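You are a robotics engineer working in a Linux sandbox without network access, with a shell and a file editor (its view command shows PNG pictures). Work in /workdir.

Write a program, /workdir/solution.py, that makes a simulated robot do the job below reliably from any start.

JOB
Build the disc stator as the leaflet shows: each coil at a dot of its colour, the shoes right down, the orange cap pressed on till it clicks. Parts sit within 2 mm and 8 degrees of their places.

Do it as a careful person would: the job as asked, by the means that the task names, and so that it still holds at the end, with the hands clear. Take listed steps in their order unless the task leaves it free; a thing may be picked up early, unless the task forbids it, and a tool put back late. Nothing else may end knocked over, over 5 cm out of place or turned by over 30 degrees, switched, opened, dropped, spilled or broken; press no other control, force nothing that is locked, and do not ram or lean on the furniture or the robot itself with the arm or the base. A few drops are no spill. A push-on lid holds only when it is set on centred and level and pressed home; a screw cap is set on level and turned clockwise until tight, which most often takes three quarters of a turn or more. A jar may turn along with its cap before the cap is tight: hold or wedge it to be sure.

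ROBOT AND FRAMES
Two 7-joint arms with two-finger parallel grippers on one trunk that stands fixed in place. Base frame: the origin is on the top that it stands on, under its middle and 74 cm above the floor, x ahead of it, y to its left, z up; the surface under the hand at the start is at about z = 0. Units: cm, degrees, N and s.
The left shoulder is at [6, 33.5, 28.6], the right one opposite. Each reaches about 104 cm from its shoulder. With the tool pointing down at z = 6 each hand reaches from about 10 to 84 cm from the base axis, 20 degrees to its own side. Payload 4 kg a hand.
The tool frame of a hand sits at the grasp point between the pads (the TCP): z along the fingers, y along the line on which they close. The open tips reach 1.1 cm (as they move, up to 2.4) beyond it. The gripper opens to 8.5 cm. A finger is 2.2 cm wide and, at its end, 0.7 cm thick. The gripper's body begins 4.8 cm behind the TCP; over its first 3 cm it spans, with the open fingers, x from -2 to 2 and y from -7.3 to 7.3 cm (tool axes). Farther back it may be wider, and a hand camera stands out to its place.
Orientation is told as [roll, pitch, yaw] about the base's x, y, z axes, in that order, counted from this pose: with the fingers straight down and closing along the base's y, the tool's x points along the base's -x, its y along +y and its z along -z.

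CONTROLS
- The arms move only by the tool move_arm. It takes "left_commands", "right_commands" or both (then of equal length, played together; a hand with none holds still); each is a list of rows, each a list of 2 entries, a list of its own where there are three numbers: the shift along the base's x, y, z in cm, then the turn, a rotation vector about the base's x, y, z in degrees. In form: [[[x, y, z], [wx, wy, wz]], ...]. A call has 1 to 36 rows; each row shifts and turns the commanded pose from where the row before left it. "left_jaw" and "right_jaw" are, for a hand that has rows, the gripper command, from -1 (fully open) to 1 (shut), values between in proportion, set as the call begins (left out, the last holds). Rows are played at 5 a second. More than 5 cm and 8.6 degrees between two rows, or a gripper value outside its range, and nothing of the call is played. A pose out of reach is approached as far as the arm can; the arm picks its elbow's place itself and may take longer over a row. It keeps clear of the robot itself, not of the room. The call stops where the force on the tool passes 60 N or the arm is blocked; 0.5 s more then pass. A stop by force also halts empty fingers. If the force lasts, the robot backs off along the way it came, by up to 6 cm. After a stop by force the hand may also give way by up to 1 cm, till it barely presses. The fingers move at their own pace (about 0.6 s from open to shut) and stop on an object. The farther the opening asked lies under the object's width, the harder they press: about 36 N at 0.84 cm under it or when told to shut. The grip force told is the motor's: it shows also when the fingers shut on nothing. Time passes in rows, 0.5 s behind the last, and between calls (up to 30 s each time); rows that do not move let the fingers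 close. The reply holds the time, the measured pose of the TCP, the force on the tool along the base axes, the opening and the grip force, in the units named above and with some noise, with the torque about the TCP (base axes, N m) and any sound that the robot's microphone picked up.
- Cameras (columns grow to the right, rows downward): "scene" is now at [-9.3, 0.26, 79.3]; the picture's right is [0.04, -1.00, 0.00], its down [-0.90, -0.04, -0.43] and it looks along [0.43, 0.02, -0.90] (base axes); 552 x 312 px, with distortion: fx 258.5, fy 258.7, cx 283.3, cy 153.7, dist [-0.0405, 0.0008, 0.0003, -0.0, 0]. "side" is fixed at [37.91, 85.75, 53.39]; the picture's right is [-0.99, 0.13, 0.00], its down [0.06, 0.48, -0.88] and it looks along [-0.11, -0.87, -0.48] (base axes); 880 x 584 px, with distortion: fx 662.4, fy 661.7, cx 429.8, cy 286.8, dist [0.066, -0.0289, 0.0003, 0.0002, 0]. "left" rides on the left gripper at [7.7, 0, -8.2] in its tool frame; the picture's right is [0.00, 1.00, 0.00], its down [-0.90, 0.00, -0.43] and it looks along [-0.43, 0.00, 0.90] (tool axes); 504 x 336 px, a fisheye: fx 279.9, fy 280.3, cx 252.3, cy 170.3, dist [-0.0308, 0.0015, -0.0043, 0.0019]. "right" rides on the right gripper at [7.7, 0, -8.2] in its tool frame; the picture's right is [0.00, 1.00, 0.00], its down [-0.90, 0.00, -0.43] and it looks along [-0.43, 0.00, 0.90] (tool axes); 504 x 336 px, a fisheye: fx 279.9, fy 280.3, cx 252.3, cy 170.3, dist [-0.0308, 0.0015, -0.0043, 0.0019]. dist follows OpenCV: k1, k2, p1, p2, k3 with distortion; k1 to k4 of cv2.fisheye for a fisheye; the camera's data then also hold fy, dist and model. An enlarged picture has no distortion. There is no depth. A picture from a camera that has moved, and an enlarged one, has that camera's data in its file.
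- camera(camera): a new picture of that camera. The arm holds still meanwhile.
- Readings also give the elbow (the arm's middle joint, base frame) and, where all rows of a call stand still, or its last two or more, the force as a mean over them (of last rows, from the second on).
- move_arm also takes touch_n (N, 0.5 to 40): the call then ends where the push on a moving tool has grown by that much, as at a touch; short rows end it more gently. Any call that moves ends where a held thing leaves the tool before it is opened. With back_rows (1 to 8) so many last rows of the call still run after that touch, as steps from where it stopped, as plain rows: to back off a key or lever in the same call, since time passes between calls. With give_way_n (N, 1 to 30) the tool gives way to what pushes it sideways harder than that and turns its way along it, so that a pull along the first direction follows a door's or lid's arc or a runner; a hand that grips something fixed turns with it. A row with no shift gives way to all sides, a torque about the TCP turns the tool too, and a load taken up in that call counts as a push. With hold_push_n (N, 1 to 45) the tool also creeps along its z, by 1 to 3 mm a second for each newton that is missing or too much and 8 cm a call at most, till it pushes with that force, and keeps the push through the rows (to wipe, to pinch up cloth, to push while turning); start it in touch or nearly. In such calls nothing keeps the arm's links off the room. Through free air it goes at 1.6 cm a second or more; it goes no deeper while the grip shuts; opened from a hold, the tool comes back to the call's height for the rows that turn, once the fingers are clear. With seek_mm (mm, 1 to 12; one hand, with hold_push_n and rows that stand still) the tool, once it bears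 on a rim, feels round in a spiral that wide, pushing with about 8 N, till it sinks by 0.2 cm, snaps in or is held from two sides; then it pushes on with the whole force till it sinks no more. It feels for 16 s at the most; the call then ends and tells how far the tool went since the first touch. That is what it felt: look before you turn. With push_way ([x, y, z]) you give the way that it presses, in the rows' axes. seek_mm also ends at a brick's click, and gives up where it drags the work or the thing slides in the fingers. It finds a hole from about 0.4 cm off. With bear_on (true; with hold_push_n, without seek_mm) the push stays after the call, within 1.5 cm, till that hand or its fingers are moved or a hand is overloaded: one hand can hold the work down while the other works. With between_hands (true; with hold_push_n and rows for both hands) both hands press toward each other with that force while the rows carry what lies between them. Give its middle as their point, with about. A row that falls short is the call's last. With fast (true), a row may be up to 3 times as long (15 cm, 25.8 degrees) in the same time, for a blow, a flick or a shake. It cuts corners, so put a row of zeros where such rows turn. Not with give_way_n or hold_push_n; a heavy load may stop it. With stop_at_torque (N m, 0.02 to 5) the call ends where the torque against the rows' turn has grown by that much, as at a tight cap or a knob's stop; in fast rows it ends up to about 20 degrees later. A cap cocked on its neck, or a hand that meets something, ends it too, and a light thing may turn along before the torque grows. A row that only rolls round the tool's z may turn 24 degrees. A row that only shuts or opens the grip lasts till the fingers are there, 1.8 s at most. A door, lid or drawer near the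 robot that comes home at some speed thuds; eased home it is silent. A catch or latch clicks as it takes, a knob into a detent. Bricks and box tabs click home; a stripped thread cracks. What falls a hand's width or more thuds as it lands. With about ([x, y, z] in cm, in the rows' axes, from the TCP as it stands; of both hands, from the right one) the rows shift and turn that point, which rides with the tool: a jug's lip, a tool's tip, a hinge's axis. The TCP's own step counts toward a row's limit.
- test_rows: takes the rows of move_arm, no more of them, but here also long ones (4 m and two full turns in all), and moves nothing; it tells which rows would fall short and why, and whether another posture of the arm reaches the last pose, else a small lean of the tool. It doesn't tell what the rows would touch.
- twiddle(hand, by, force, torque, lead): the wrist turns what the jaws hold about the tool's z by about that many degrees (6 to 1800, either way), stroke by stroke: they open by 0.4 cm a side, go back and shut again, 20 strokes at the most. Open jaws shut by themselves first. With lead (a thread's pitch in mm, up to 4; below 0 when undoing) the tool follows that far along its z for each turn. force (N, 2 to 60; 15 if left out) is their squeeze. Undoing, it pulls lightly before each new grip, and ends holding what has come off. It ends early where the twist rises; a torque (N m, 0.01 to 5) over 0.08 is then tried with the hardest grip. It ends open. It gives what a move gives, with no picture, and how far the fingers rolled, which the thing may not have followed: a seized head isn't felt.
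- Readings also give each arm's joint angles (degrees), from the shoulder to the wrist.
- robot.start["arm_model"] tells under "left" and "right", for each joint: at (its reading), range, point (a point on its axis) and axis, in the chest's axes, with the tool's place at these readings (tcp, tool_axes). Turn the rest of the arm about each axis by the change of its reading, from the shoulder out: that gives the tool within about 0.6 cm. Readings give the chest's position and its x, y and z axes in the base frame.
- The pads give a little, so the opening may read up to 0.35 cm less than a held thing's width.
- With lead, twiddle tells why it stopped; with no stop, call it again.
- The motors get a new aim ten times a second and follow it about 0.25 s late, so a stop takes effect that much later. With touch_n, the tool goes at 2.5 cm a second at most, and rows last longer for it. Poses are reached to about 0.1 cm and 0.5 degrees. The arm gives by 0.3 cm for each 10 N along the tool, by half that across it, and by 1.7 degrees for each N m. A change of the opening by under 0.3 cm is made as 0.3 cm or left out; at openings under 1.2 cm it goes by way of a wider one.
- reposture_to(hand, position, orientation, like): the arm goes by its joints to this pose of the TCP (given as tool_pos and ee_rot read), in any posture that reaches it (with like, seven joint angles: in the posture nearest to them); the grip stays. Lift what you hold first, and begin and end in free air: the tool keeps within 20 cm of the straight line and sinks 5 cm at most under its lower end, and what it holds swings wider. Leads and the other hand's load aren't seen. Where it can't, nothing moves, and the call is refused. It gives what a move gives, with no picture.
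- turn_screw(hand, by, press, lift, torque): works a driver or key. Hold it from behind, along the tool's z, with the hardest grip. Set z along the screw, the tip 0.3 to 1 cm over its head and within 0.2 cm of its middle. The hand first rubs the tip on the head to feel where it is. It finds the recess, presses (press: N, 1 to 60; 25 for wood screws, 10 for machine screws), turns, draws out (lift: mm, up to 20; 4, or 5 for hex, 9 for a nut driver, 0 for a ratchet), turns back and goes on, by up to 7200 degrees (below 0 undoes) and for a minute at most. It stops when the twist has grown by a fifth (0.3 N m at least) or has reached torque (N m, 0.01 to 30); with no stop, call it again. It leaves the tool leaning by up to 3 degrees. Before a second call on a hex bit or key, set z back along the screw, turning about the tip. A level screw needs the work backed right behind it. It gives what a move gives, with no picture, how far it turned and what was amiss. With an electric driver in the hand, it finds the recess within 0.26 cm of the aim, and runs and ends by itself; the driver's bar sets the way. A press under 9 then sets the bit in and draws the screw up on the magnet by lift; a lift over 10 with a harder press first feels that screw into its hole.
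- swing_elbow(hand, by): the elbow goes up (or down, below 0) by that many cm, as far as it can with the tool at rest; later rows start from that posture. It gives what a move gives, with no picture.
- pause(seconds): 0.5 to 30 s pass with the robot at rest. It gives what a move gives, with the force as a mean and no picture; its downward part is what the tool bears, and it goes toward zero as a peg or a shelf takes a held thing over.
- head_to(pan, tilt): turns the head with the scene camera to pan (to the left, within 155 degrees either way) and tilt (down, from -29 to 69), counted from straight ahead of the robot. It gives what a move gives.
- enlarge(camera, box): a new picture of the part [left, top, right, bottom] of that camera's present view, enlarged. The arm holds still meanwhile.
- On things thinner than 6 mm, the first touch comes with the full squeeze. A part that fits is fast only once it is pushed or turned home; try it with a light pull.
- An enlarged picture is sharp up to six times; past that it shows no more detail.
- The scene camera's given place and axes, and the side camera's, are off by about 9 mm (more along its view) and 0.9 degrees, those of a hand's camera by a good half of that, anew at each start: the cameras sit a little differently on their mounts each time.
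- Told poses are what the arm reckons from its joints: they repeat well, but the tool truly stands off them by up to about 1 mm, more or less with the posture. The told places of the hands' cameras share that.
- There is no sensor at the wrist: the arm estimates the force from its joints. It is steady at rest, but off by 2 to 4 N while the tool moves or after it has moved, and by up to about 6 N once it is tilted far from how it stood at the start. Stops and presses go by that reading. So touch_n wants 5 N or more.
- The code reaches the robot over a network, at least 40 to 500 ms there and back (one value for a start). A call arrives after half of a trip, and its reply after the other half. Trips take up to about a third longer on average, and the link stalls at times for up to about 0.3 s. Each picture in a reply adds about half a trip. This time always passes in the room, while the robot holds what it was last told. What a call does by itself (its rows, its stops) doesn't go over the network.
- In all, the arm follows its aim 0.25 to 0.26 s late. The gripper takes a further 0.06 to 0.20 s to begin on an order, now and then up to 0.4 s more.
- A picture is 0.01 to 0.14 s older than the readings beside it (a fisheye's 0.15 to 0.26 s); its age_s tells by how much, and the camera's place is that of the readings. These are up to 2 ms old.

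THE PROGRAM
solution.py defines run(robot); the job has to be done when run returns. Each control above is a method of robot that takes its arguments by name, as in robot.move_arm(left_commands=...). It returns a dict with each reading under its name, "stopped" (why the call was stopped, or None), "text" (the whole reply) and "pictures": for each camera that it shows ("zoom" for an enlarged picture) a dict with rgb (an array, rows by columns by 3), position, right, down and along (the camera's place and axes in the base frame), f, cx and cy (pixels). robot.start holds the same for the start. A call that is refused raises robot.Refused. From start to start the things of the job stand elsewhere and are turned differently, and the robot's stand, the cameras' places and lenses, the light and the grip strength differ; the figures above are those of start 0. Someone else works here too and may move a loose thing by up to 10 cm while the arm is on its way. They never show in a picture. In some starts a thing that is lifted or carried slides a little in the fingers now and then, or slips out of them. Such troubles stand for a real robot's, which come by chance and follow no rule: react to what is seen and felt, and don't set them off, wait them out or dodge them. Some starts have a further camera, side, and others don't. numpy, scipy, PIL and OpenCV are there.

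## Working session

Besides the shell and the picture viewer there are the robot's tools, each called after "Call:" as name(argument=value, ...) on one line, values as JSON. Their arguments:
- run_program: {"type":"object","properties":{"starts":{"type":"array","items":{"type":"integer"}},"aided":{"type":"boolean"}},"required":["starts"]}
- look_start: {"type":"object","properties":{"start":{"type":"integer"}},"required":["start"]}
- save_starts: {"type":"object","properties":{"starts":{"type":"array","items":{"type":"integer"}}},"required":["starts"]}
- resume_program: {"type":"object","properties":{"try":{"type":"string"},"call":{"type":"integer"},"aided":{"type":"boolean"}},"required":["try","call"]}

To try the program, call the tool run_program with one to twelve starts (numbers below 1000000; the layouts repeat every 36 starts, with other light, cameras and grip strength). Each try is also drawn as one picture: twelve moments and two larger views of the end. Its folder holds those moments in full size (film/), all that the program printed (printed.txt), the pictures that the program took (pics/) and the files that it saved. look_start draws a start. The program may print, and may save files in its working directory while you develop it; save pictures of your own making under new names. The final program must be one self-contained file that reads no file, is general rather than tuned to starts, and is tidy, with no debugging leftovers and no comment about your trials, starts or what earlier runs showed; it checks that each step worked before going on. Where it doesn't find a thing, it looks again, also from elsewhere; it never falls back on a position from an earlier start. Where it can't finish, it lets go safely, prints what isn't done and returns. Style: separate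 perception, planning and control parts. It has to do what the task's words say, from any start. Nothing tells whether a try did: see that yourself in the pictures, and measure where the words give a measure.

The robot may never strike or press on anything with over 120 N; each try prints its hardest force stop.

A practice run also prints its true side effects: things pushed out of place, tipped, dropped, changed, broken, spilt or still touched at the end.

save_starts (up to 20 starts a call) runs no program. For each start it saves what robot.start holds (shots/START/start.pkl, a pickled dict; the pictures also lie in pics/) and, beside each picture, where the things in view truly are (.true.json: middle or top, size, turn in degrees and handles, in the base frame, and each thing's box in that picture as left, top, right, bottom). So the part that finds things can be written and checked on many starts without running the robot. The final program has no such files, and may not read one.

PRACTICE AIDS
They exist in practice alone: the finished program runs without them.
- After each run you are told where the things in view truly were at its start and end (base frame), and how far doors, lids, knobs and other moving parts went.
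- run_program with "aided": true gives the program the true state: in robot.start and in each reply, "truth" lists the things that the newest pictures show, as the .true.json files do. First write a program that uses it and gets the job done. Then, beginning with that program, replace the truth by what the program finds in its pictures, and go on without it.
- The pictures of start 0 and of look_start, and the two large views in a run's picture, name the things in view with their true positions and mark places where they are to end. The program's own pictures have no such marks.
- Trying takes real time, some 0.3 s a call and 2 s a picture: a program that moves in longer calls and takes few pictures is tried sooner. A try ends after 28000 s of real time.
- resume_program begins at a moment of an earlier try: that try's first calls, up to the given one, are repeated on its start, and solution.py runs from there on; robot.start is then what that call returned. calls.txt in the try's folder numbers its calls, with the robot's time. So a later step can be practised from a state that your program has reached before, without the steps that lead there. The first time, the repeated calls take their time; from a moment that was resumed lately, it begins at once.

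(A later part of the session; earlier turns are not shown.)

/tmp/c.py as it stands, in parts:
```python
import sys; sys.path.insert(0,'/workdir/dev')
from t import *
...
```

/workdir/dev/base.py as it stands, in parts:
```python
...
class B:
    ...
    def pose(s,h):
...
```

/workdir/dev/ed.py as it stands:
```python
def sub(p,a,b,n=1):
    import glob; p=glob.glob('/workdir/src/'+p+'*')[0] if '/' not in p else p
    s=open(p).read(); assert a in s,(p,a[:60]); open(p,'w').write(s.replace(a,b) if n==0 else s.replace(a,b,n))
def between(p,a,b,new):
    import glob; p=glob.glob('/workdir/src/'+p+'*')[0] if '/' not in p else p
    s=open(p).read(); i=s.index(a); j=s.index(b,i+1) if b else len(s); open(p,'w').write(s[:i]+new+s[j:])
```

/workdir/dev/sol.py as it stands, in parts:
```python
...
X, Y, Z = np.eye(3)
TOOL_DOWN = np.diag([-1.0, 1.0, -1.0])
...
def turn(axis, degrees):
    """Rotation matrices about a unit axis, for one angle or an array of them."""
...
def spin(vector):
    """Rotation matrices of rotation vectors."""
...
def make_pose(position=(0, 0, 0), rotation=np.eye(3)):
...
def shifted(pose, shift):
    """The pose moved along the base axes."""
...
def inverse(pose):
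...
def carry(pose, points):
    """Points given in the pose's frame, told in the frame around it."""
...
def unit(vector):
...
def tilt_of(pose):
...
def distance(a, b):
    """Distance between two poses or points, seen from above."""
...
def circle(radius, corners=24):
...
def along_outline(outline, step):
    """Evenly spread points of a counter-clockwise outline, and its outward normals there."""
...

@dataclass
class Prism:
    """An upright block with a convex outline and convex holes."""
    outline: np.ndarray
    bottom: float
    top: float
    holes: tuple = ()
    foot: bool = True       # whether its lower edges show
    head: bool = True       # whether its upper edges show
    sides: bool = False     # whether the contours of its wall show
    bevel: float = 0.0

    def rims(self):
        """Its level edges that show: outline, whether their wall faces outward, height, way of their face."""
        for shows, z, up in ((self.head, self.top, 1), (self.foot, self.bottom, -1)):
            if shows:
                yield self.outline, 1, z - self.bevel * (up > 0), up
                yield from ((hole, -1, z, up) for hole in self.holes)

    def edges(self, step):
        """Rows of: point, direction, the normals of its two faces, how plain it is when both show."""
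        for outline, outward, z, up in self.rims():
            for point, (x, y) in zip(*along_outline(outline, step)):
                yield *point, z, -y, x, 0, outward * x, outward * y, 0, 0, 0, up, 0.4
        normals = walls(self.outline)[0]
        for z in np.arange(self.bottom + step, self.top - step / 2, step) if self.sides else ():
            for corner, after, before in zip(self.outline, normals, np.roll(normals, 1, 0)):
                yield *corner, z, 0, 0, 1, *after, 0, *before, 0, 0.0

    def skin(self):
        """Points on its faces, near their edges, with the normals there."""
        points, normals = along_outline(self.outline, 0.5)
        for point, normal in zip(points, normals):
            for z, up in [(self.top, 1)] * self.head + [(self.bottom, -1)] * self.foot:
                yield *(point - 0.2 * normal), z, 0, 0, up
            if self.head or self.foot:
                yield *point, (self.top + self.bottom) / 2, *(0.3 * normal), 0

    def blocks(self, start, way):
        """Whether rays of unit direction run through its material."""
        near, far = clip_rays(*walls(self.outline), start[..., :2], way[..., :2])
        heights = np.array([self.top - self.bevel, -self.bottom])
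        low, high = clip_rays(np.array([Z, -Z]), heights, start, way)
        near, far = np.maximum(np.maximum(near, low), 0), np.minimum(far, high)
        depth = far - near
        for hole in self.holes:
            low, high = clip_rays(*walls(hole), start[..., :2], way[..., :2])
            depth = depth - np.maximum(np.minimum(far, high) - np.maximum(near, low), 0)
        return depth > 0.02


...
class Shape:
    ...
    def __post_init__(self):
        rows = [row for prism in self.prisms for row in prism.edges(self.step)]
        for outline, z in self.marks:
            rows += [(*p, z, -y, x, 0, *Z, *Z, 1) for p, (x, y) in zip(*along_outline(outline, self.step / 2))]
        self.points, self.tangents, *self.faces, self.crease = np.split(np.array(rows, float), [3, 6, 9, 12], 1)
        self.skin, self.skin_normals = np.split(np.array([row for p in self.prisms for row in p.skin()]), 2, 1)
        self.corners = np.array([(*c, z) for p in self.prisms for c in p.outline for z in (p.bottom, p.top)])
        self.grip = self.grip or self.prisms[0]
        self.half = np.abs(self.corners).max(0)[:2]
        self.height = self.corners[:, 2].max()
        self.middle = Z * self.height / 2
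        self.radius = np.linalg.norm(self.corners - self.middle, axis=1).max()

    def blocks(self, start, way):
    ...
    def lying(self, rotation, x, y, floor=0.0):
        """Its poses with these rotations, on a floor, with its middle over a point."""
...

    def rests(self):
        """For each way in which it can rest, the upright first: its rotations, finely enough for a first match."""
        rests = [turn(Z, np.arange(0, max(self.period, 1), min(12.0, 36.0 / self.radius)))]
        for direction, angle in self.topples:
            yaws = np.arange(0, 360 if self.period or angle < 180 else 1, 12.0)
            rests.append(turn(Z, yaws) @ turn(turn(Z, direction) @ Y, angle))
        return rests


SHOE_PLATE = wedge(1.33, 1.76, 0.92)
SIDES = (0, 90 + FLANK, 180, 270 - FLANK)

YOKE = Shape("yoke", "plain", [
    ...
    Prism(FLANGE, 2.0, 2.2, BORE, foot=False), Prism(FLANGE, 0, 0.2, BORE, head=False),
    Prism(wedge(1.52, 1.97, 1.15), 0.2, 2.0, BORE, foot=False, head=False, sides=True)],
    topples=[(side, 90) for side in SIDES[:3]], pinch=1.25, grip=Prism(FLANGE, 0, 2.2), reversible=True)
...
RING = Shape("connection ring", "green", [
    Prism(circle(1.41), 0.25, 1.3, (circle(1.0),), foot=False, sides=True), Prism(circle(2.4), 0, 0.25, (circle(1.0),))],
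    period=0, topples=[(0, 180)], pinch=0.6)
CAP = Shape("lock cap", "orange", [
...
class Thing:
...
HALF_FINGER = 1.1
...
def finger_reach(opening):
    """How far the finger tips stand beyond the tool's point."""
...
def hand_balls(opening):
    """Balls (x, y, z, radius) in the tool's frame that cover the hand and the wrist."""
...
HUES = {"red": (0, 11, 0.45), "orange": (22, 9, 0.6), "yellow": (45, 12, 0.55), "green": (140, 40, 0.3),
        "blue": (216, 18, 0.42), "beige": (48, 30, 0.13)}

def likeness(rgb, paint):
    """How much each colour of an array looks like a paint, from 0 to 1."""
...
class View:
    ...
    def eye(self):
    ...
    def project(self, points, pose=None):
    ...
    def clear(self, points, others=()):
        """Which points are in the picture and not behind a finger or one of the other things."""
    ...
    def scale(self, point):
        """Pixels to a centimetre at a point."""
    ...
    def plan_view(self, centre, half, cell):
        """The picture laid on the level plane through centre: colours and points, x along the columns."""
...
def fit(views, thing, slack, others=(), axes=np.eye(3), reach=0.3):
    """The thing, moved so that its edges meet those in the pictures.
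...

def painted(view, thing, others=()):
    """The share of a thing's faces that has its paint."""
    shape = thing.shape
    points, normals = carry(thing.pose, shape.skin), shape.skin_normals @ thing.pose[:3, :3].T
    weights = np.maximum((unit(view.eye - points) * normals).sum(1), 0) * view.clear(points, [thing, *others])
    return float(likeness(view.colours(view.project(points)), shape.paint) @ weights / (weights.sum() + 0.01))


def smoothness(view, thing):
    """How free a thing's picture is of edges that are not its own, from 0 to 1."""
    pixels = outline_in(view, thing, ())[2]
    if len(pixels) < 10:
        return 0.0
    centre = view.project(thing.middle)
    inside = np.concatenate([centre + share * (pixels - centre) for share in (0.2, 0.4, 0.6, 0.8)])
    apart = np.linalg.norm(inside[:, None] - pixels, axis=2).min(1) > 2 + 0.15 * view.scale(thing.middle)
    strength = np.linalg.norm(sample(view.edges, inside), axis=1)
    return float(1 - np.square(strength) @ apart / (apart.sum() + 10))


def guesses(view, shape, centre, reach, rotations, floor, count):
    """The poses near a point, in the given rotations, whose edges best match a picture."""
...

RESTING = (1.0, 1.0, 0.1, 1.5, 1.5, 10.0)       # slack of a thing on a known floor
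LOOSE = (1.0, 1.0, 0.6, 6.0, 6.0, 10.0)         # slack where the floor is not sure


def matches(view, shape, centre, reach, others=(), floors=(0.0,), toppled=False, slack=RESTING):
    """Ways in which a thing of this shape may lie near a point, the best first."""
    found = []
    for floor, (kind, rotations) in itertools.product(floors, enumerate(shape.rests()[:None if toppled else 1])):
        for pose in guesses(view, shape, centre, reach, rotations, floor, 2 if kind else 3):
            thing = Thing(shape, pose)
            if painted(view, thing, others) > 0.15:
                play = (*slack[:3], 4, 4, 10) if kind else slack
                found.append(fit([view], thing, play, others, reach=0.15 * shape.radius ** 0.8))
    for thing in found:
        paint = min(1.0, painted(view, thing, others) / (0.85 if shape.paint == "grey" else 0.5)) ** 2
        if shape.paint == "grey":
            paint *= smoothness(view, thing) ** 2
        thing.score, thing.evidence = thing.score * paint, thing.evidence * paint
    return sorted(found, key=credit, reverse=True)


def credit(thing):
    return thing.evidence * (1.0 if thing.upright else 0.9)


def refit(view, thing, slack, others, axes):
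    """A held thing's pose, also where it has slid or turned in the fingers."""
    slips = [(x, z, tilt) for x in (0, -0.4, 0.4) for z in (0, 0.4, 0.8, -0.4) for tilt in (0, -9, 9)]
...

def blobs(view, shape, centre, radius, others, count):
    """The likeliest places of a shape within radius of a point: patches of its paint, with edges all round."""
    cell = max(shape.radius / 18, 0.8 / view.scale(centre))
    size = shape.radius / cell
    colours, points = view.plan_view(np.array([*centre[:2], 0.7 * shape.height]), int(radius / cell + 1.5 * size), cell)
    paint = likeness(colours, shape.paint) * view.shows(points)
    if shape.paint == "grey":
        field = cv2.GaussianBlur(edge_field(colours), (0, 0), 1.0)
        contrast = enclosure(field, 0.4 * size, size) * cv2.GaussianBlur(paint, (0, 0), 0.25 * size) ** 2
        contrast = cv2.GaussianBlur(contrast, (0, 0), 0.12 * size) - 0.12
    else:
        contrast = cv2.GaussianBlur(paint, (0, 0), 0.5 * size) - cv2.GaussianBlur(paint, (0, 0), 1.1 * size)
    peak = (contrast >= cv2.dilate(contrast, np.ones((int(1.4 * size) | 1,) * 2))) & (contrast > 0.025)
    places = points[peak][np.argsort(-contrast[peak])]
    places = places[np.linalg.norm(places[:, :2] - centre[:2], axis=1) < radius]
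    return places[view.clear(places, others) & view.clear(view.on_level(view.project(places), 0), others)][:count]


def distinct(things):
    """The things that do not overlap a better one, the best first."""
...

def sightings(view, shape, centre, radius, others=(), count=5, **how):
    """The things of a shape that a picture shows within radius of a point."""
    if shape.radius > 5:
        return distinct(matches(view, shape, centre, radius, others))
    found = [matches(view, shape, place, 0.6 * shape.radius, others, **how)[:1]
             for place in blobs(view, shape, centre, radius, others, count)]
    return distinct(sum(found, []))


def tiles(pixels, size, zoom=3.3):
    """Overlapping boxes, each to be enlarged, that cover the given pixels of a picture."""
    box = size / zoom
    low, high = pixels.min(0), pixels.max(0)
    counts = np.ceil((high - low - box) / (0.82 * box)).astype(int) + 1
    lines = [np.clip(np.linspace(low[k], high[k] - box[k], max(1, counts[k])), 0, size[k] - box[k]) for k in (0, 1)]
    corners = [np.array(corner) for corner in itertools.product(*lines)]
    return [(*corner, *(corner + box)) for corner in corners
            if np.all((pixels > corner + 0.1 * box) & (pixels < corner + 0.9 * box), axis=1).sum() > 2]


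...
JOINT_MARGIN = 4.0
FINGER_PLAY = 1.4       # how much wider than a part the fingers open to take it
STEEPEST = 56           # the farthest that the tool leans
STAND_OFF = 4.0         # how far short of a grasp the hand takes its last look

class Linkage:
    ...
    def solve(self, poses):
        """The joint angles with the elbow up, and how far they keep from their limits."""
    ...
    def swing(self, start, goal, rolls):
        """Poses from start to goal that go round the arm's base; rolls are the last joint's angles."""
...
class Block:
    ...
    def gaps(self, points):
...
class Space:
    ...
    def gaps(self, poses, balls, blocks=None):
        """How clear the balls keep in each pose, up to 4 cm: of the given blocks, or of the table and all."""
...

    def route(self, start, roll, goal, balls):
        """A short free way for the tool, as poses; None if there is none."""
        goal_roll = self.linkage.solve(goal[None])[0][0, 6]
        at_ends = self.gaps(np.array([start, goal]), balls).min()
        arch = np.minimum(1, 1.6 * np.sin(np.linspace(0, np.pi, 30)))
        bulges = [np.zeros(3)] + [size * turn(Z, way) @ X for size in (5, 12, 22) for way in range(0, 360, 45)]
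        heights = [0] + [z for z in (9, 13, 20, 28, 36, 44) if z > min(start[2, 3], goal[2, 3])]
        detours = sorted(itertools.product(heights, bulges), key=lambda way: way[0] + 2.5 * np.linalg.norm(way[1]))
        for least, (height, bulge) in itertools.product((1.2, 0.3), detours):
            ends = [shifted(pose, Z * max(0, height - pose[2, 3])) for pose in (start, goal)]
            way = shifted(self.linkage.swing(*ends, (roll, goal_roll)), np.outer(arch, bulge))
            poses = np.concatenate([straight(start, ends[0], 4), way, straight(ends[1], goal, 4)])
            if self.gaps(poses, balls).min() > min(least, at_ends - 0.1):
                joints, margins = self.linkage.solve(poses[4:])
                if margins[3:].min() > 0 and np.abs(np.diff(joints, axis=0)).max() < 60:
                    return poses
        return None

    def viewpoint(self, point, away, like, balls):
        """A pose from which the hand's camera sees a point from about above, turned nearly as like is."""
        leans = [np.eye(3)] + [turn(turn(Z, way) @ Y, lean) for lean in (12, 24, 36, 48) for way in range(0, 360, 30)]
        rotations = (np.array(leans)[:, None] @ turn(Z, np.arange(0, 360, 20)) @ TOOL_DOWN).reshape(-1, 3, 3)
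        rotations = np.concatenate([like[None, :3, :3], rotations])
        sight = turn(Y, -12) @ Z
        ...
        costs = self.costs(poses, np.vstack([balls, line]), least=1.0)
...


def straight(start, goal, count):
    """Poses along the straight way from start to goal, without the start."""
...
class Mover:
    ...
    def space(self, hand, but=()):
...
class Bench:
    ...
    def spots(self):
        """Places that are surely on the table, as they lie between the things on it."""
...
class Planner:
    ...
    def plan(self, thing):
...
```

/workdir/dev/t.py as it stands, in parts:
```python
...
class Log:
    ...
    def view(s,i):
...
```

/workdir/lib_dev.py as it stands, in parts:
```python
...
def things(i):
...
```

View /tmp/m.png

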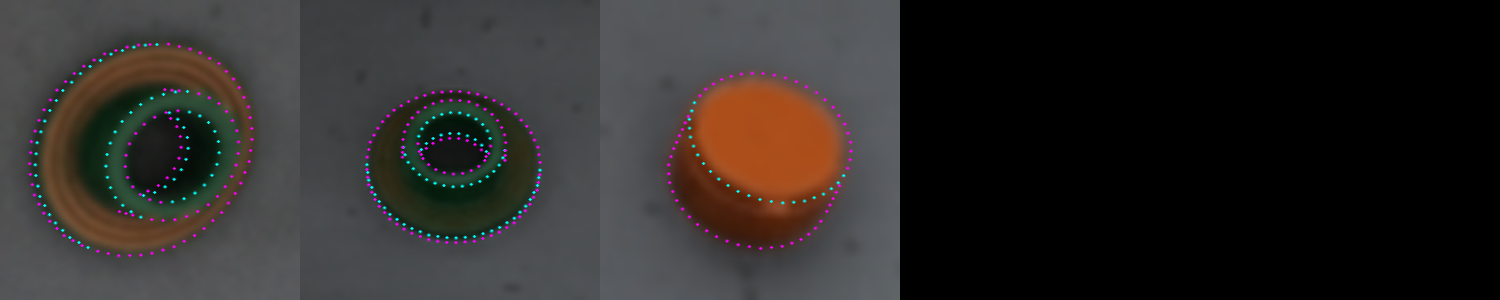

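```bash
cd /workdir && cat > /tmp/e.py <<'E'
import sys; sys.path.insert(0,'/workdir/dev')
from ed import *
sub('s2','"beige": (48, 30, 0.13)','"beige": (45, 30, 0.08)')
between('s1','    def skin(self):','    def blocks(self, start, way):\n        """Whether rays','''    def skin(self, paint, inset):
        """Rows of: a point on one of its faces, the normal there, the paint there."""
        for point, normal in zip(*along_outline(self.outline, 0.5)):
            if self.head and not self.coat:
                yield (*(point - inset * normal), self.top), Z, paint
            if self.foot:
                yield (*(point - inset * normal), self.bottom), -Z, paint
            yield (*point, (self.top + self.bottom) / 2), (*(0.5 * min(1, self.top - self.bottom) * normal), 0), \\
                self.coat or paint

''')
sub('s1','''    bevel: float = 0.0
''','''    bevel: float = 0.0
    coat: str = ""          # the paint of its wall, where that and its top differ from the rest
''')
sub('s1','''        self.skin, self.skin_normals = np.split(np.array([row for p in self.prisms for row in p.skin()]), 2, 1)
''','''        skin = [row for prism in self.prisms for row in prism.skin(self.paint, 0.8 * min(self.step, 1))]
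        self.skin, self.skin_normals, self.skin_paints = map(np.array, zip(*skin))
''')
sub('s1','BORE, foot=False, head=False, sides=True)]','BORE, foot=False, head=False, sides=True, coat="orange")]')
sub('s1','''    Prism(circle(1.41), 0.25, 1.3, (circle(1.0),), foot=False, sides=True), Prism(circle(2.4), 0, 0.25, (circle(1.0),))],''','''    Prism(circle(1.41), 0.25, 1.3, (circle(1.0),), foot=False, sides=True),
    Prism(circle(2.4), 0, 0.25, (circle(1.0),), coat="green")],''')
between('s2','def painted(','def smoothness','''def painted(view, thing, others=()):
    """The share of a thing's faces that has the right paint."""
    shape = thing.shape
    points, normals = carry(thing.pose, shape.skin), shape.skin_normals @ thing.pose[:3, :3].T
    weights = np.maximum((unit(view.eye - points) * normals).sum(1), 0) * view.clear(points, [thing, *others])
    colours = view.colours(view.project(points))
    like = sum(likeness(colours, paint) * (shape.skin_paints == paint) for paint in set(shape.skin_paints))
    own = shape.skin_paints == shape.paint
    return float(min(like @ weights / (weights.sum() + 0.01), 2 * (like * own) @ weights / (own @ weights + 0.01)))


''')
E
python /tmp/e.py; (python dev/regress.py 011 012 > /tmp/r1.txt 2>&1 &) ; sleep 2; python dev/fixtures.py | awk '{s=$0; sub(/.*tray/,"",s); sub(/disc.*/,"",s); printf "%s:%s; ", $1, s}'; echo; grep matches /tmp/r1.txt; python /tmp/c.py | tail -3
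```

```text
0: [0.75] 1.6 ; 1: [0.47] 0.6 ; 2: [0.42, 0.3] 3.9 ; 3: [0.71] 2.3 ; 4: [0.72] 0.2 ; 5: [0.49, 0.34] 1.9 ; 6: [0.74, 0.09] 0.8 ; 7: [0.67, 0.38] 1.9 ; 8: [0.65] 2.7 ; 9: [0.68, 0.34] 2.1 ; 10: [0.75] 2.2 ; 11: [0.69, 0.3] 2.1 ; 12: [0.67, 0.42] 2.3 ; 13: [0.58, 0.34] 1.4 ; 14: [0.5, 0.25] 2.2 ; 15: [0.73] 3.6 ; 16: [0.69] 2.9 ; 17: [0.66] 0.6 ; 18: [0.66, 0.25] 0.7 ; 19: [0.68, 0.38] 2.0 ; 20: [0.46, 0.4] 1.5 ; 21: [0.58, 0.36] 4.5 ; 22: [0.7] 3.4 ; 23: [0.76] 1.3 ; 24: [0.66] 1.6 ; 25: [0.74] 3.1 ; 26: [0.72] 1.3 ; 27: [0.7] 3.4 ; 28: [0.61] 3.1 ; 29: [0.68] 3.1 ; 30: [0.56] 0.6 ; 31: [0.37, 0.01] 36.6 ; 32: [0.7] 1.7 ; 33: [0.79] 1.1 ; 34: [0.66] 3.6 ; 35: [0.39, 0.37] 2.0 ; 
('coil', 'matches') 29 old [0.46 0.8 ] new [0.   0.03 0.85] d med [0.01 0.01 0.01 0.55] max [  0.57   0.62   0.82 178.47]
('disc', 'matches') 1 old [0.97 0.97] new [0.97 0.97 0.97] d med [0.   0.   0.   0.01] max [0.   0.   0.   0.01]
('shoe', 'matches') 38 old [0.34 0.55] new [0.   0.12 0.69] d med [0.01 0.01 0.01 0.36] max [  0.29   0.2    0.08 174.9 ]
('yoke', 'matches') 8 old [0.76 0.82] new [0.83 0.86 0.89] d med [0.   0.   0.01 0.07] max [0.01 0.01 0.04 0.16]
408 connection ring ['connectio [42.87, 0.55, -0.02] yaw 0.0 tilt 0.7 s 0.84'] 0.9243769570899877
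5 connection ring ['connectio [41.75, -0.01, -0.02] yaw 0.0 tilt 0.6 s 0.88'] 0.9628207923215553
8 lock cap ['lock cap [48.69, -29.9, -0.01] yaw 0.0 tilt 0.5 s 0.91'] 0.6050881774459687
```

```bash
cd /workdir && cat > /tmp/e.py <<'E'
import sys; sys.path.insert(0,'/workdir/dev')
from ed import *
# ---- shapes
between('s1','    def rests(self):','\n\nSHOE_PLATE','''    def tilted(self, directions, angle, step):
        """Its rotations with a tilt toward some of its own directions, at all yaws."""
        yaws = turn(Z, np.arange(0, 360 if self.period or angle < 180 else 1, step))
        return np.concatenate([yaws @ turn(turn(Z, direction) @ Y, angle) for direction in directions])

    @cached_property
    def rests(self):
        """For each way in which it can rest, the upright first: its rotations, finely enough for a first match."""
        upright = turn(Z, np.arange(0, max(self.period, 1), min(12.0, 36.0 / self.radius)))
        return [upright] + [self.tilted([direction], angle, 12) for direction, angle in self.topples]

    @cached_property
    def leanings(self):
        """The same for the ways in which it may lean on other things."""
        angles = (14,) if self.radius > 5 else (18, 36, 54, 72) if self.reversible else (18, 36, 72, 90, 115, 150)
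        return [self.tilted(np.arange(0, max(self.period, 1), 45), angle, 18) for angle in angles]
''')
sub('s1','''        self.half = np''','''        self.widest = max(self.grip, *self.prisms, key=lambda prism: prism.outline.max())
        self.half = np''')
sub('s1','period=0, topples=[(0, 180)], pinch=0.6)','period=0, topples=[(0, 180)], pinch=0.65)')
# ---- finding
between('s3','RESTING = ','def credit','''RESTING = (1.0, 1.0, 0.1, 1.5, 1.5, 10.0)       # slack of a thing on a known floor
LOOSE = (1.0, 1.0, 0.6, 6.0, 6.0, 10.0)         # slack where the floor is not sure
PROPPED = (1.0, 1.0, 0.8, 12.0, 12.0, 12.0)     # slack of a thing that leans on others


def matches(view, shape, centre, reach, others=(), floors=(0.0,), rests=None, slack=RESTING):
    """Ways in which a thing of this shape may lie near a point, the best first; upright unless rests are given."""
    found = []
    for floor, rotations in itertools.product(floors, rests or shape.rests[:1]):
        upright = rotations is shape.rests[0]
        for pose in guesses(view, shape, centre, reach, rotations, floor, 3 if upright else 2):
            thing = Thing(shape, pose)
            if painted(view, thing, others) > 0.15:
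                play = slack if upright else np.maximum(slack, (0, 0, 0, 4, 4, 0))
                found.append(judged([view], fit([view], thing, play, others, reach=0.15 * shape.radius ** 0.8), others))
    return sorted(found, key=credit, reverse=True)


def judged(views, thing, others):
    """The fitted thing, marked down where its faces do not look as they should."""
    grey = thing.shape.paint == "grey"
    looks = np.mean([min(1.0, painted(view, thing, others) / (0.85 if grey else 0.5))
                     * (smoothness(view, thing) if grey else 1) for view in views]) ** 2
    return Thing(thing.shape, thing.pose, thing.score * looks, evidence=thing.evidence * looks)


''')
between('s3','def blobs(','    paint = likeness','''def blobs(view, shape, centre, radius, others, count, floor=0.0):
    """The likeliest places of a shape within radius of a point: patches of its paint, with edges all round."""
    cell = max(shape.radius / 18, 0.8 / view.scale(centre))
    size = shape.radius / cell
    level = np.array([*centre[:2], floor + 0.7 * shape.height])
    colours, points = view.plan_view(level, int(radius / cell + 1.5 * size), cell)
''')
sub('s3','view.project(places), 0), others)','view.project(places), floor), others)')
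between('s3','def sightings(','def tiles','''def sightings(view, shape, centre, radius, others=(), count=5, rests=None):
    """The things of a shape that a picture shows on the table within radius of a point."""
    if shape.radius > 5:
        return distinct(matches(view, shape, centre, radius, others))
    found = [matches(view, shape, place, 0.6 * shape.radius, others, rests=rests)[:1]
             for place in blobs(view, shape, centre, radius, others, count)]
    return distinct(sum(found, []))


''')
# ---- planning
sub('s4','''FINGER_PLAY = 1.4       # how much wider than a part the fingers open to take it
''','''FINGER_PLAY = 1.4       # how much wider than a part the fingers open to take it
TIGHT_PLAY = 0.55       # the same where there is little room
''')
between('s4','    def route(self','    def viewpoint','''    def raised(self, way, balls, least, floor):
        """A way, lifted just as far as it takes to keep clear and above a floor; None if lifting does not help."""
        lifts = np.array([0, 0.7, 1.5, 2.5, 4, 6, 9, 13, 18, 24, 31])
        tried = shifted(way[:, None], lifts[:, None] * Z)
        free = self.gaps(tried.reshape(-1, 4, 4), balls).reshape(len(way), -1) > least
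        if not free.any(1).all():
            return None
        needs = np.maximum(lifts[free.argmax(1)], floor - way[:, 2, 3])
        apart = np.linalg.norm(way[:, None, :2, 3] - way[:, :2, 3], axis=2)
        return shifted(way, np.outer((needs - np.maximum(apart - 2.5, 0)).max(1), Z))

    def route(self, start, roll, goal, balls, below=()):
        """A short and low way for the tool, as poses, that passes little over the things below; None if none is free."""
        direct = self.linkage.swing(start, goal, (roll, self.linkage.solve(goal[None])[0][0, 6]))
        tight = min(0.3, self.gaps(np.array([start, goal]), balls).min() - 0.1)
        arch = np.minimum(1, 1.6 * np.sin(np.linspace(0, np.pi, len(direct))))
        aside = turn(Z, np.arange(0, 360, 45)) @ X

        def through(bulge, least, floor):
            way = self.raised(shifted(direct, np.outer(arch, bulge)), balls, least, floor)
            if way is None:
                return None
            poses = np.concatenate([straight(start, way[0], 4), way, straight(way[-1], goal, 4)])
            joints, margins = self.linkage.solve(poses[4:])
            smooth = margins[3:].min() > 0 and np.abs(np.diff(joints, axis=0)).max() < 60
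            return poses if smooth and self.gaps(poses, balls).min() > tight - 0.1 else None

        def cost(poses):
            over = sum(np.linalg.norm(poses[:, :2, 3] - thing.middle[:2], axis=1) < thing.shape.radius + 2
                       for thing in below)
            return np.linalg.norm(np.diff(poses[:, :3, 3], axis=0), axis=1) @ (1 + 0.15 * poses[:, 2, 3] + 4 * over)[1:]

        groups = [[0 * Z], [*5 * aside, *12 * aside], 22 * aside]
        if below:
            groups[:2] = [groups[0] + groups[1]]
        for least, floor, bulges in itertools.product((1.2, tight), (0, 20, 36), groups):
            ways = [way for way in (through(bulge, least, floor) for bulge in bulges) if way is not None]
            if ways:
                return min(ways, key=cost)
        return None

''')
between('s4','@dataclass\nclass Plan:',None,'''@dataclass
class Plan:
    """Take a thing with a hand in a pose, and bring it to a goal: its seat, or a better place to lie."""
    hand: str
    grasp: np.ndarray
    width: float
    play: float
    goal: np.ndarray
    cost: float
    seats: bool


def taking_costs(space, grasps, width):
    """What each grasp costs, and how much wider than the thing the fingers can open for it."""
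    roomy = space.costs(grasps, hand_balls(width + FINGER_PLAY), back=STAND_OFF)
    costs, narrow = roomy.copy(), np.isinf(roomy)
    costs[narrow] = 25 + space.costs(grasps[narrow], hand_balls(width + TIGHT_PLAY), least=-0.05, back=STAND_OFF)
    return costs, np.where(narrow, TIGHT_PLAY, FINGER_PLAY)


def fitting_grasps(thing):
    """Grasps from straight above that leave room for the fingers in the stator: poses and width."""
    shape = thing.shape
    width = 2 * shape.grip.outline[:, 0].max()
    yaws = (90, 270) if shape.period == 360 else np.arange(0, 360, 15)
    grips = make_pose(Z * (shape.pinch + finger_reach(width)), turn(Z, yaws) @ TOOL_DOWN)
    return thing.pose @ grips, width


def leaning_grasps(thing):
    """All grasps across a thing, however it lies, as groups of: poses, width, costs."""
    shape, tilt = thing.shape, tilt_of(thing.pose)
    prism = shape.grip if tilt < 40 else shape.widest
    centre = carry(thing.pose, Z[None] * (prism.top + prism.bottom) / 2)[0]
    floor = carry(thing.pose, shape.corners)[:, 2].min()
    centre[2] = max(centre[2], floor + 0.55)
    ways = turn(Z, np.arange(0, 180, 15))[:, :, 0] @ thing.pose[:3, :3].T
    if 8 < tilt < 172:
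        ways = np.vstack([ways[np.abs(ways[:, 2]) < 0.25], unit(np.cross(thing.pose[:3, 2], Z))])
    lows = floor + np.array((shape.pinch, 0.5) if tilt < 8 else (0.2, 0.7, 1.2))
    for way in ways:
        own_way = way @ thing.pose[:3, :3]
        across = prism.outline @ own_way[:2]
        width = np.ptp(across)
        middle = centre + way * (across.max() + across.min()) / 2
        poses, costs = [], []
        for side, lean, room in itertools.product((1, -1), range(-STEEPEST, STEEPEST + 1, 7), middle[2] - lows):
            closing = side * unit(way * (1, 1, 0))
            rotation = turn(closing, lean) @ np.transpose([np.cross(closing, -Z), closing, -Z])
            sine, cosine = np.sin(np.radians(abs(lean))), np.cos(np.radians(lean))
            inward = min(HALF_FINGER, 0.55 * max(room, 0.3) / max(sine, 0.01))
            depth = min(1.1, (room - inward * sine) / cosine)
            if depth > -0.2:
                tip = middle + rotation @ ((HALF_FINGER - inward) * np.sign(rotation[2, 0]), 0, depth)
                poses.append(make_pose(tip - finger_reach(width) * rotation[:, 2], rotation))
                costs.append(0.4 * abs(lean) + 20 * max(0, 0.6 - min(depth, inward)))
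        skew = abs(own_way[1]) * (1.3 - abs(own_way[1])) if shape.period == 360 else 0
        if poses and width + FINGER_PLAY < 8.5:
            yield np.array(poses), width, np.array(costs) + 30 * skew + 60 * abs(way[2])


def plan_fitting(space, hand, thing, seats):
    """The best way to take an upright thing straight to one of its seats, or None."""
    if not thing.upright:
        return None
    grasps, width = fitting_grasps(thing)
    taking, plays = taking_costs(space, grasps, width)
    rolls = space.linkage.solve(grasps)[0][:, 6]
    plans = []
    for seat in seats if np.isfinite(taking).any() else ():
        setting = seat @ inverse(thing.pose) @ grasps
        joints, margins = space.linkage.solve(setting)
        costs = taking + space.costs(shifted(setting, 6 * Z), hand_balls(width)) + 1.5 * np.maximum(0, 20 - margins)
        costs += 0.02 * np.abs(joints[:, 6] - rolls) + 0.5 * distance(seat, thing.pose)
        costs[margins < JOINT_MARGIN] = np.inf
        best = costs.argmin()
        if costs[best] < np.inf:
            plans.append(Plan(hand, grasps[best], width, plays[best], seat, costs[best], True))
    return min(plans, key=lambda plan: plan.cost, default=None)


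def righted(thing, grasp):
    """The most upright rotation in which a grasp can set a thing down; the tool's lean and its tilt then."""
    back = -grasp[:3, 2] @ thing.pose[:3, :3]
    rotation = turn(X, 180) if thing.shape.reversible and back[2] < 0 else np.eye(3)
    back = rotation @ back
    lean = np.degrees(np.arccos(np.clip(back[2], -1, 1)))
    if lean > STEEPEST + 1:
        return spin(unit(np.cross(back, Z)) * (lean - STEEPEST)) @ rotation, STEEPEST, lean - STEEPEST
    return rotation, lean, 0.0


def plan_laying(space, thing, grasp, width, spots, spot_costs):
    """The best pose on one of the spots in which a grasp can set a thing down, upright if possible, and its cost."""
    rotations = turn(Z, np.arange(0, 360, 20)) @ righted(thing, grasp)[0]
    goals = np.concatenate([thing.shape.lying(rotations, *spot[:2]) for spot in spots])
    setting = goals @ inverse(thing.pose) @ grasp
    costs = np.repeat(spot_costs, len(rotations))
    costs += space.costs(setting, hand_balls(width + FINGER_PLAY), least=0.1, back=STAND_OFF)
    costs += 0.02 * np.abs(space.linkage.solve(setting)[0] - space.linkage.solve(grasp[None])[0])[:, 6]
    return goals[costs.argmin()], costs.min()


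def plan_shifting(space, hand, thing, spots, spot_costs):
    """The best way to take a thing, however it lies, and set it down on one of the spots."""
    options = []
    for grasps, width, costs in leaning_grasps(thing):
        taking, plays = taking_costs(space, grasps, width)
        for k in np.flatnonzero(taking < np.inf):
            _, lean, tilt = righted(thing, grasps[k])
            options.append((costs[k] + taking[k] + 0.3 * lean + (40 + 2 * tilt) * (tilt > 0), grasps[k], width, plays[k]))
    best = None
    for cost, grasp, width, play in sorted(options, key=lambda option: option[0])[:150]:
        if best and best.cost <= cost + spot_costs.min() + 1:
            break
        goal, laying = plan_laying(space, thing, grasp, width, spots, spot_costs)
        if cost + laying < (best.cost if best else np.inf):
            best = Plan(hand, grasp, width, play, goal, cost + laying, False)
    return best


''')
E
python /tmp/e.py; cat dev/p1.py
```

```text
# offline planner check on truth layouts
import sys; sys.path.insert(0,'/workdir/dev')
from t import *
def world(i):
    st=start(i); job=Job(type('R',(),dict(start=st))); b=job.bench
    n,lf,tr=pickle.load(open(f'/tmp/fix{i}.pkl','rb')); T=things(i)
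    d=[t for t in T if 'disc' in t['name']][0]; v=View(st['pictures']['scene'])
    D=matches(v,DISC,np.array(d['centre']),5)[0]; sh=(np.array(d['centre'])-D.middle)*(1,1,0)
    b.nest=Thing(NEST,Thing(NEST,shifted(n,sh)).levelled([0])); b.yoke=Thing(YOKE,b.nest.pose@flat_pose(0,0,0,17)); b.leaflet=Thing(LEAFLET,shifted(lf,sh))
    P=[t for t in T if t['centre'][2]==1.3 and 'shoe' in t['name'] and t['yaw']%45==0]
    # tray: snap to pockets
    R=turn(Z,P[0]['yaw']); C=np.array([t['centre'] for t in P])*(1,1,0); cands=[C[0]-R@(x,y,0) for x in(-2.55,3.45) for y in(-5.5,0,5.5)]
    ok=[c for c in cands if (np.abs((C-c)@R)[:,:2]<(4,6)).all()]
    b.tray=Thing(TRAY,make_pose(min(ok,key=lambda c:distance(c,shifted(tr,sh))),R)); b.dots=COIL_COLOURS*2
    for t in T:
        if t['name'] in SHAPES and SHAPES[t['name']] in PARTS:
            s=SHAPES[t['name']]; Rr=turn(Z,t['yaw'])@turn(Y,t['tilt']); b.loose.append(Thing(s,s.lying(Rr,*t['centre'][:2],t['foot_top_z'][0] if not t['tilt'] else 0)))
    return job
if __name__=='__main__':
  for i in map(int,sys.argv[1:]):
    job=world(i); b=job.bench; out=[]; t0=time.time(); job.mover.hand='left'
    for shapes in STEPS:
        while b.known(shapes):
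            th=job.planner.choose(b.known(shapes)); p=job.planner.plan(th)
            if p is None: out.append(f'!!{th.shape.name[:4]}{th.middle[:2].round(0)}'); b.loose.remove(th); continue
            b.loose.remove(th); b.vacated.append(th.middle); job.mover.hand=p.hand
            if p.seats: b.built.append(Thing(th.shape,inverse(b.yoke.pose)@p.goal)); out.append(p.hand[0])
            else: b.loose.append(Thing(th.shape,p.goal)); out.append(f'<{p.hand[0]} {th.shape.name[:4]} {th.middle[0]:.0f},{th.middle[1]:.0f} l{180-tilt_of(p.grasp):.0f} c{p.cost:.0f}>')
            if len(out)>30: break
    print(i,b.yoke.pose[:2,3].round(0),''.join(out),'%.0fs'%(time.time()-t0),flush=True)
```

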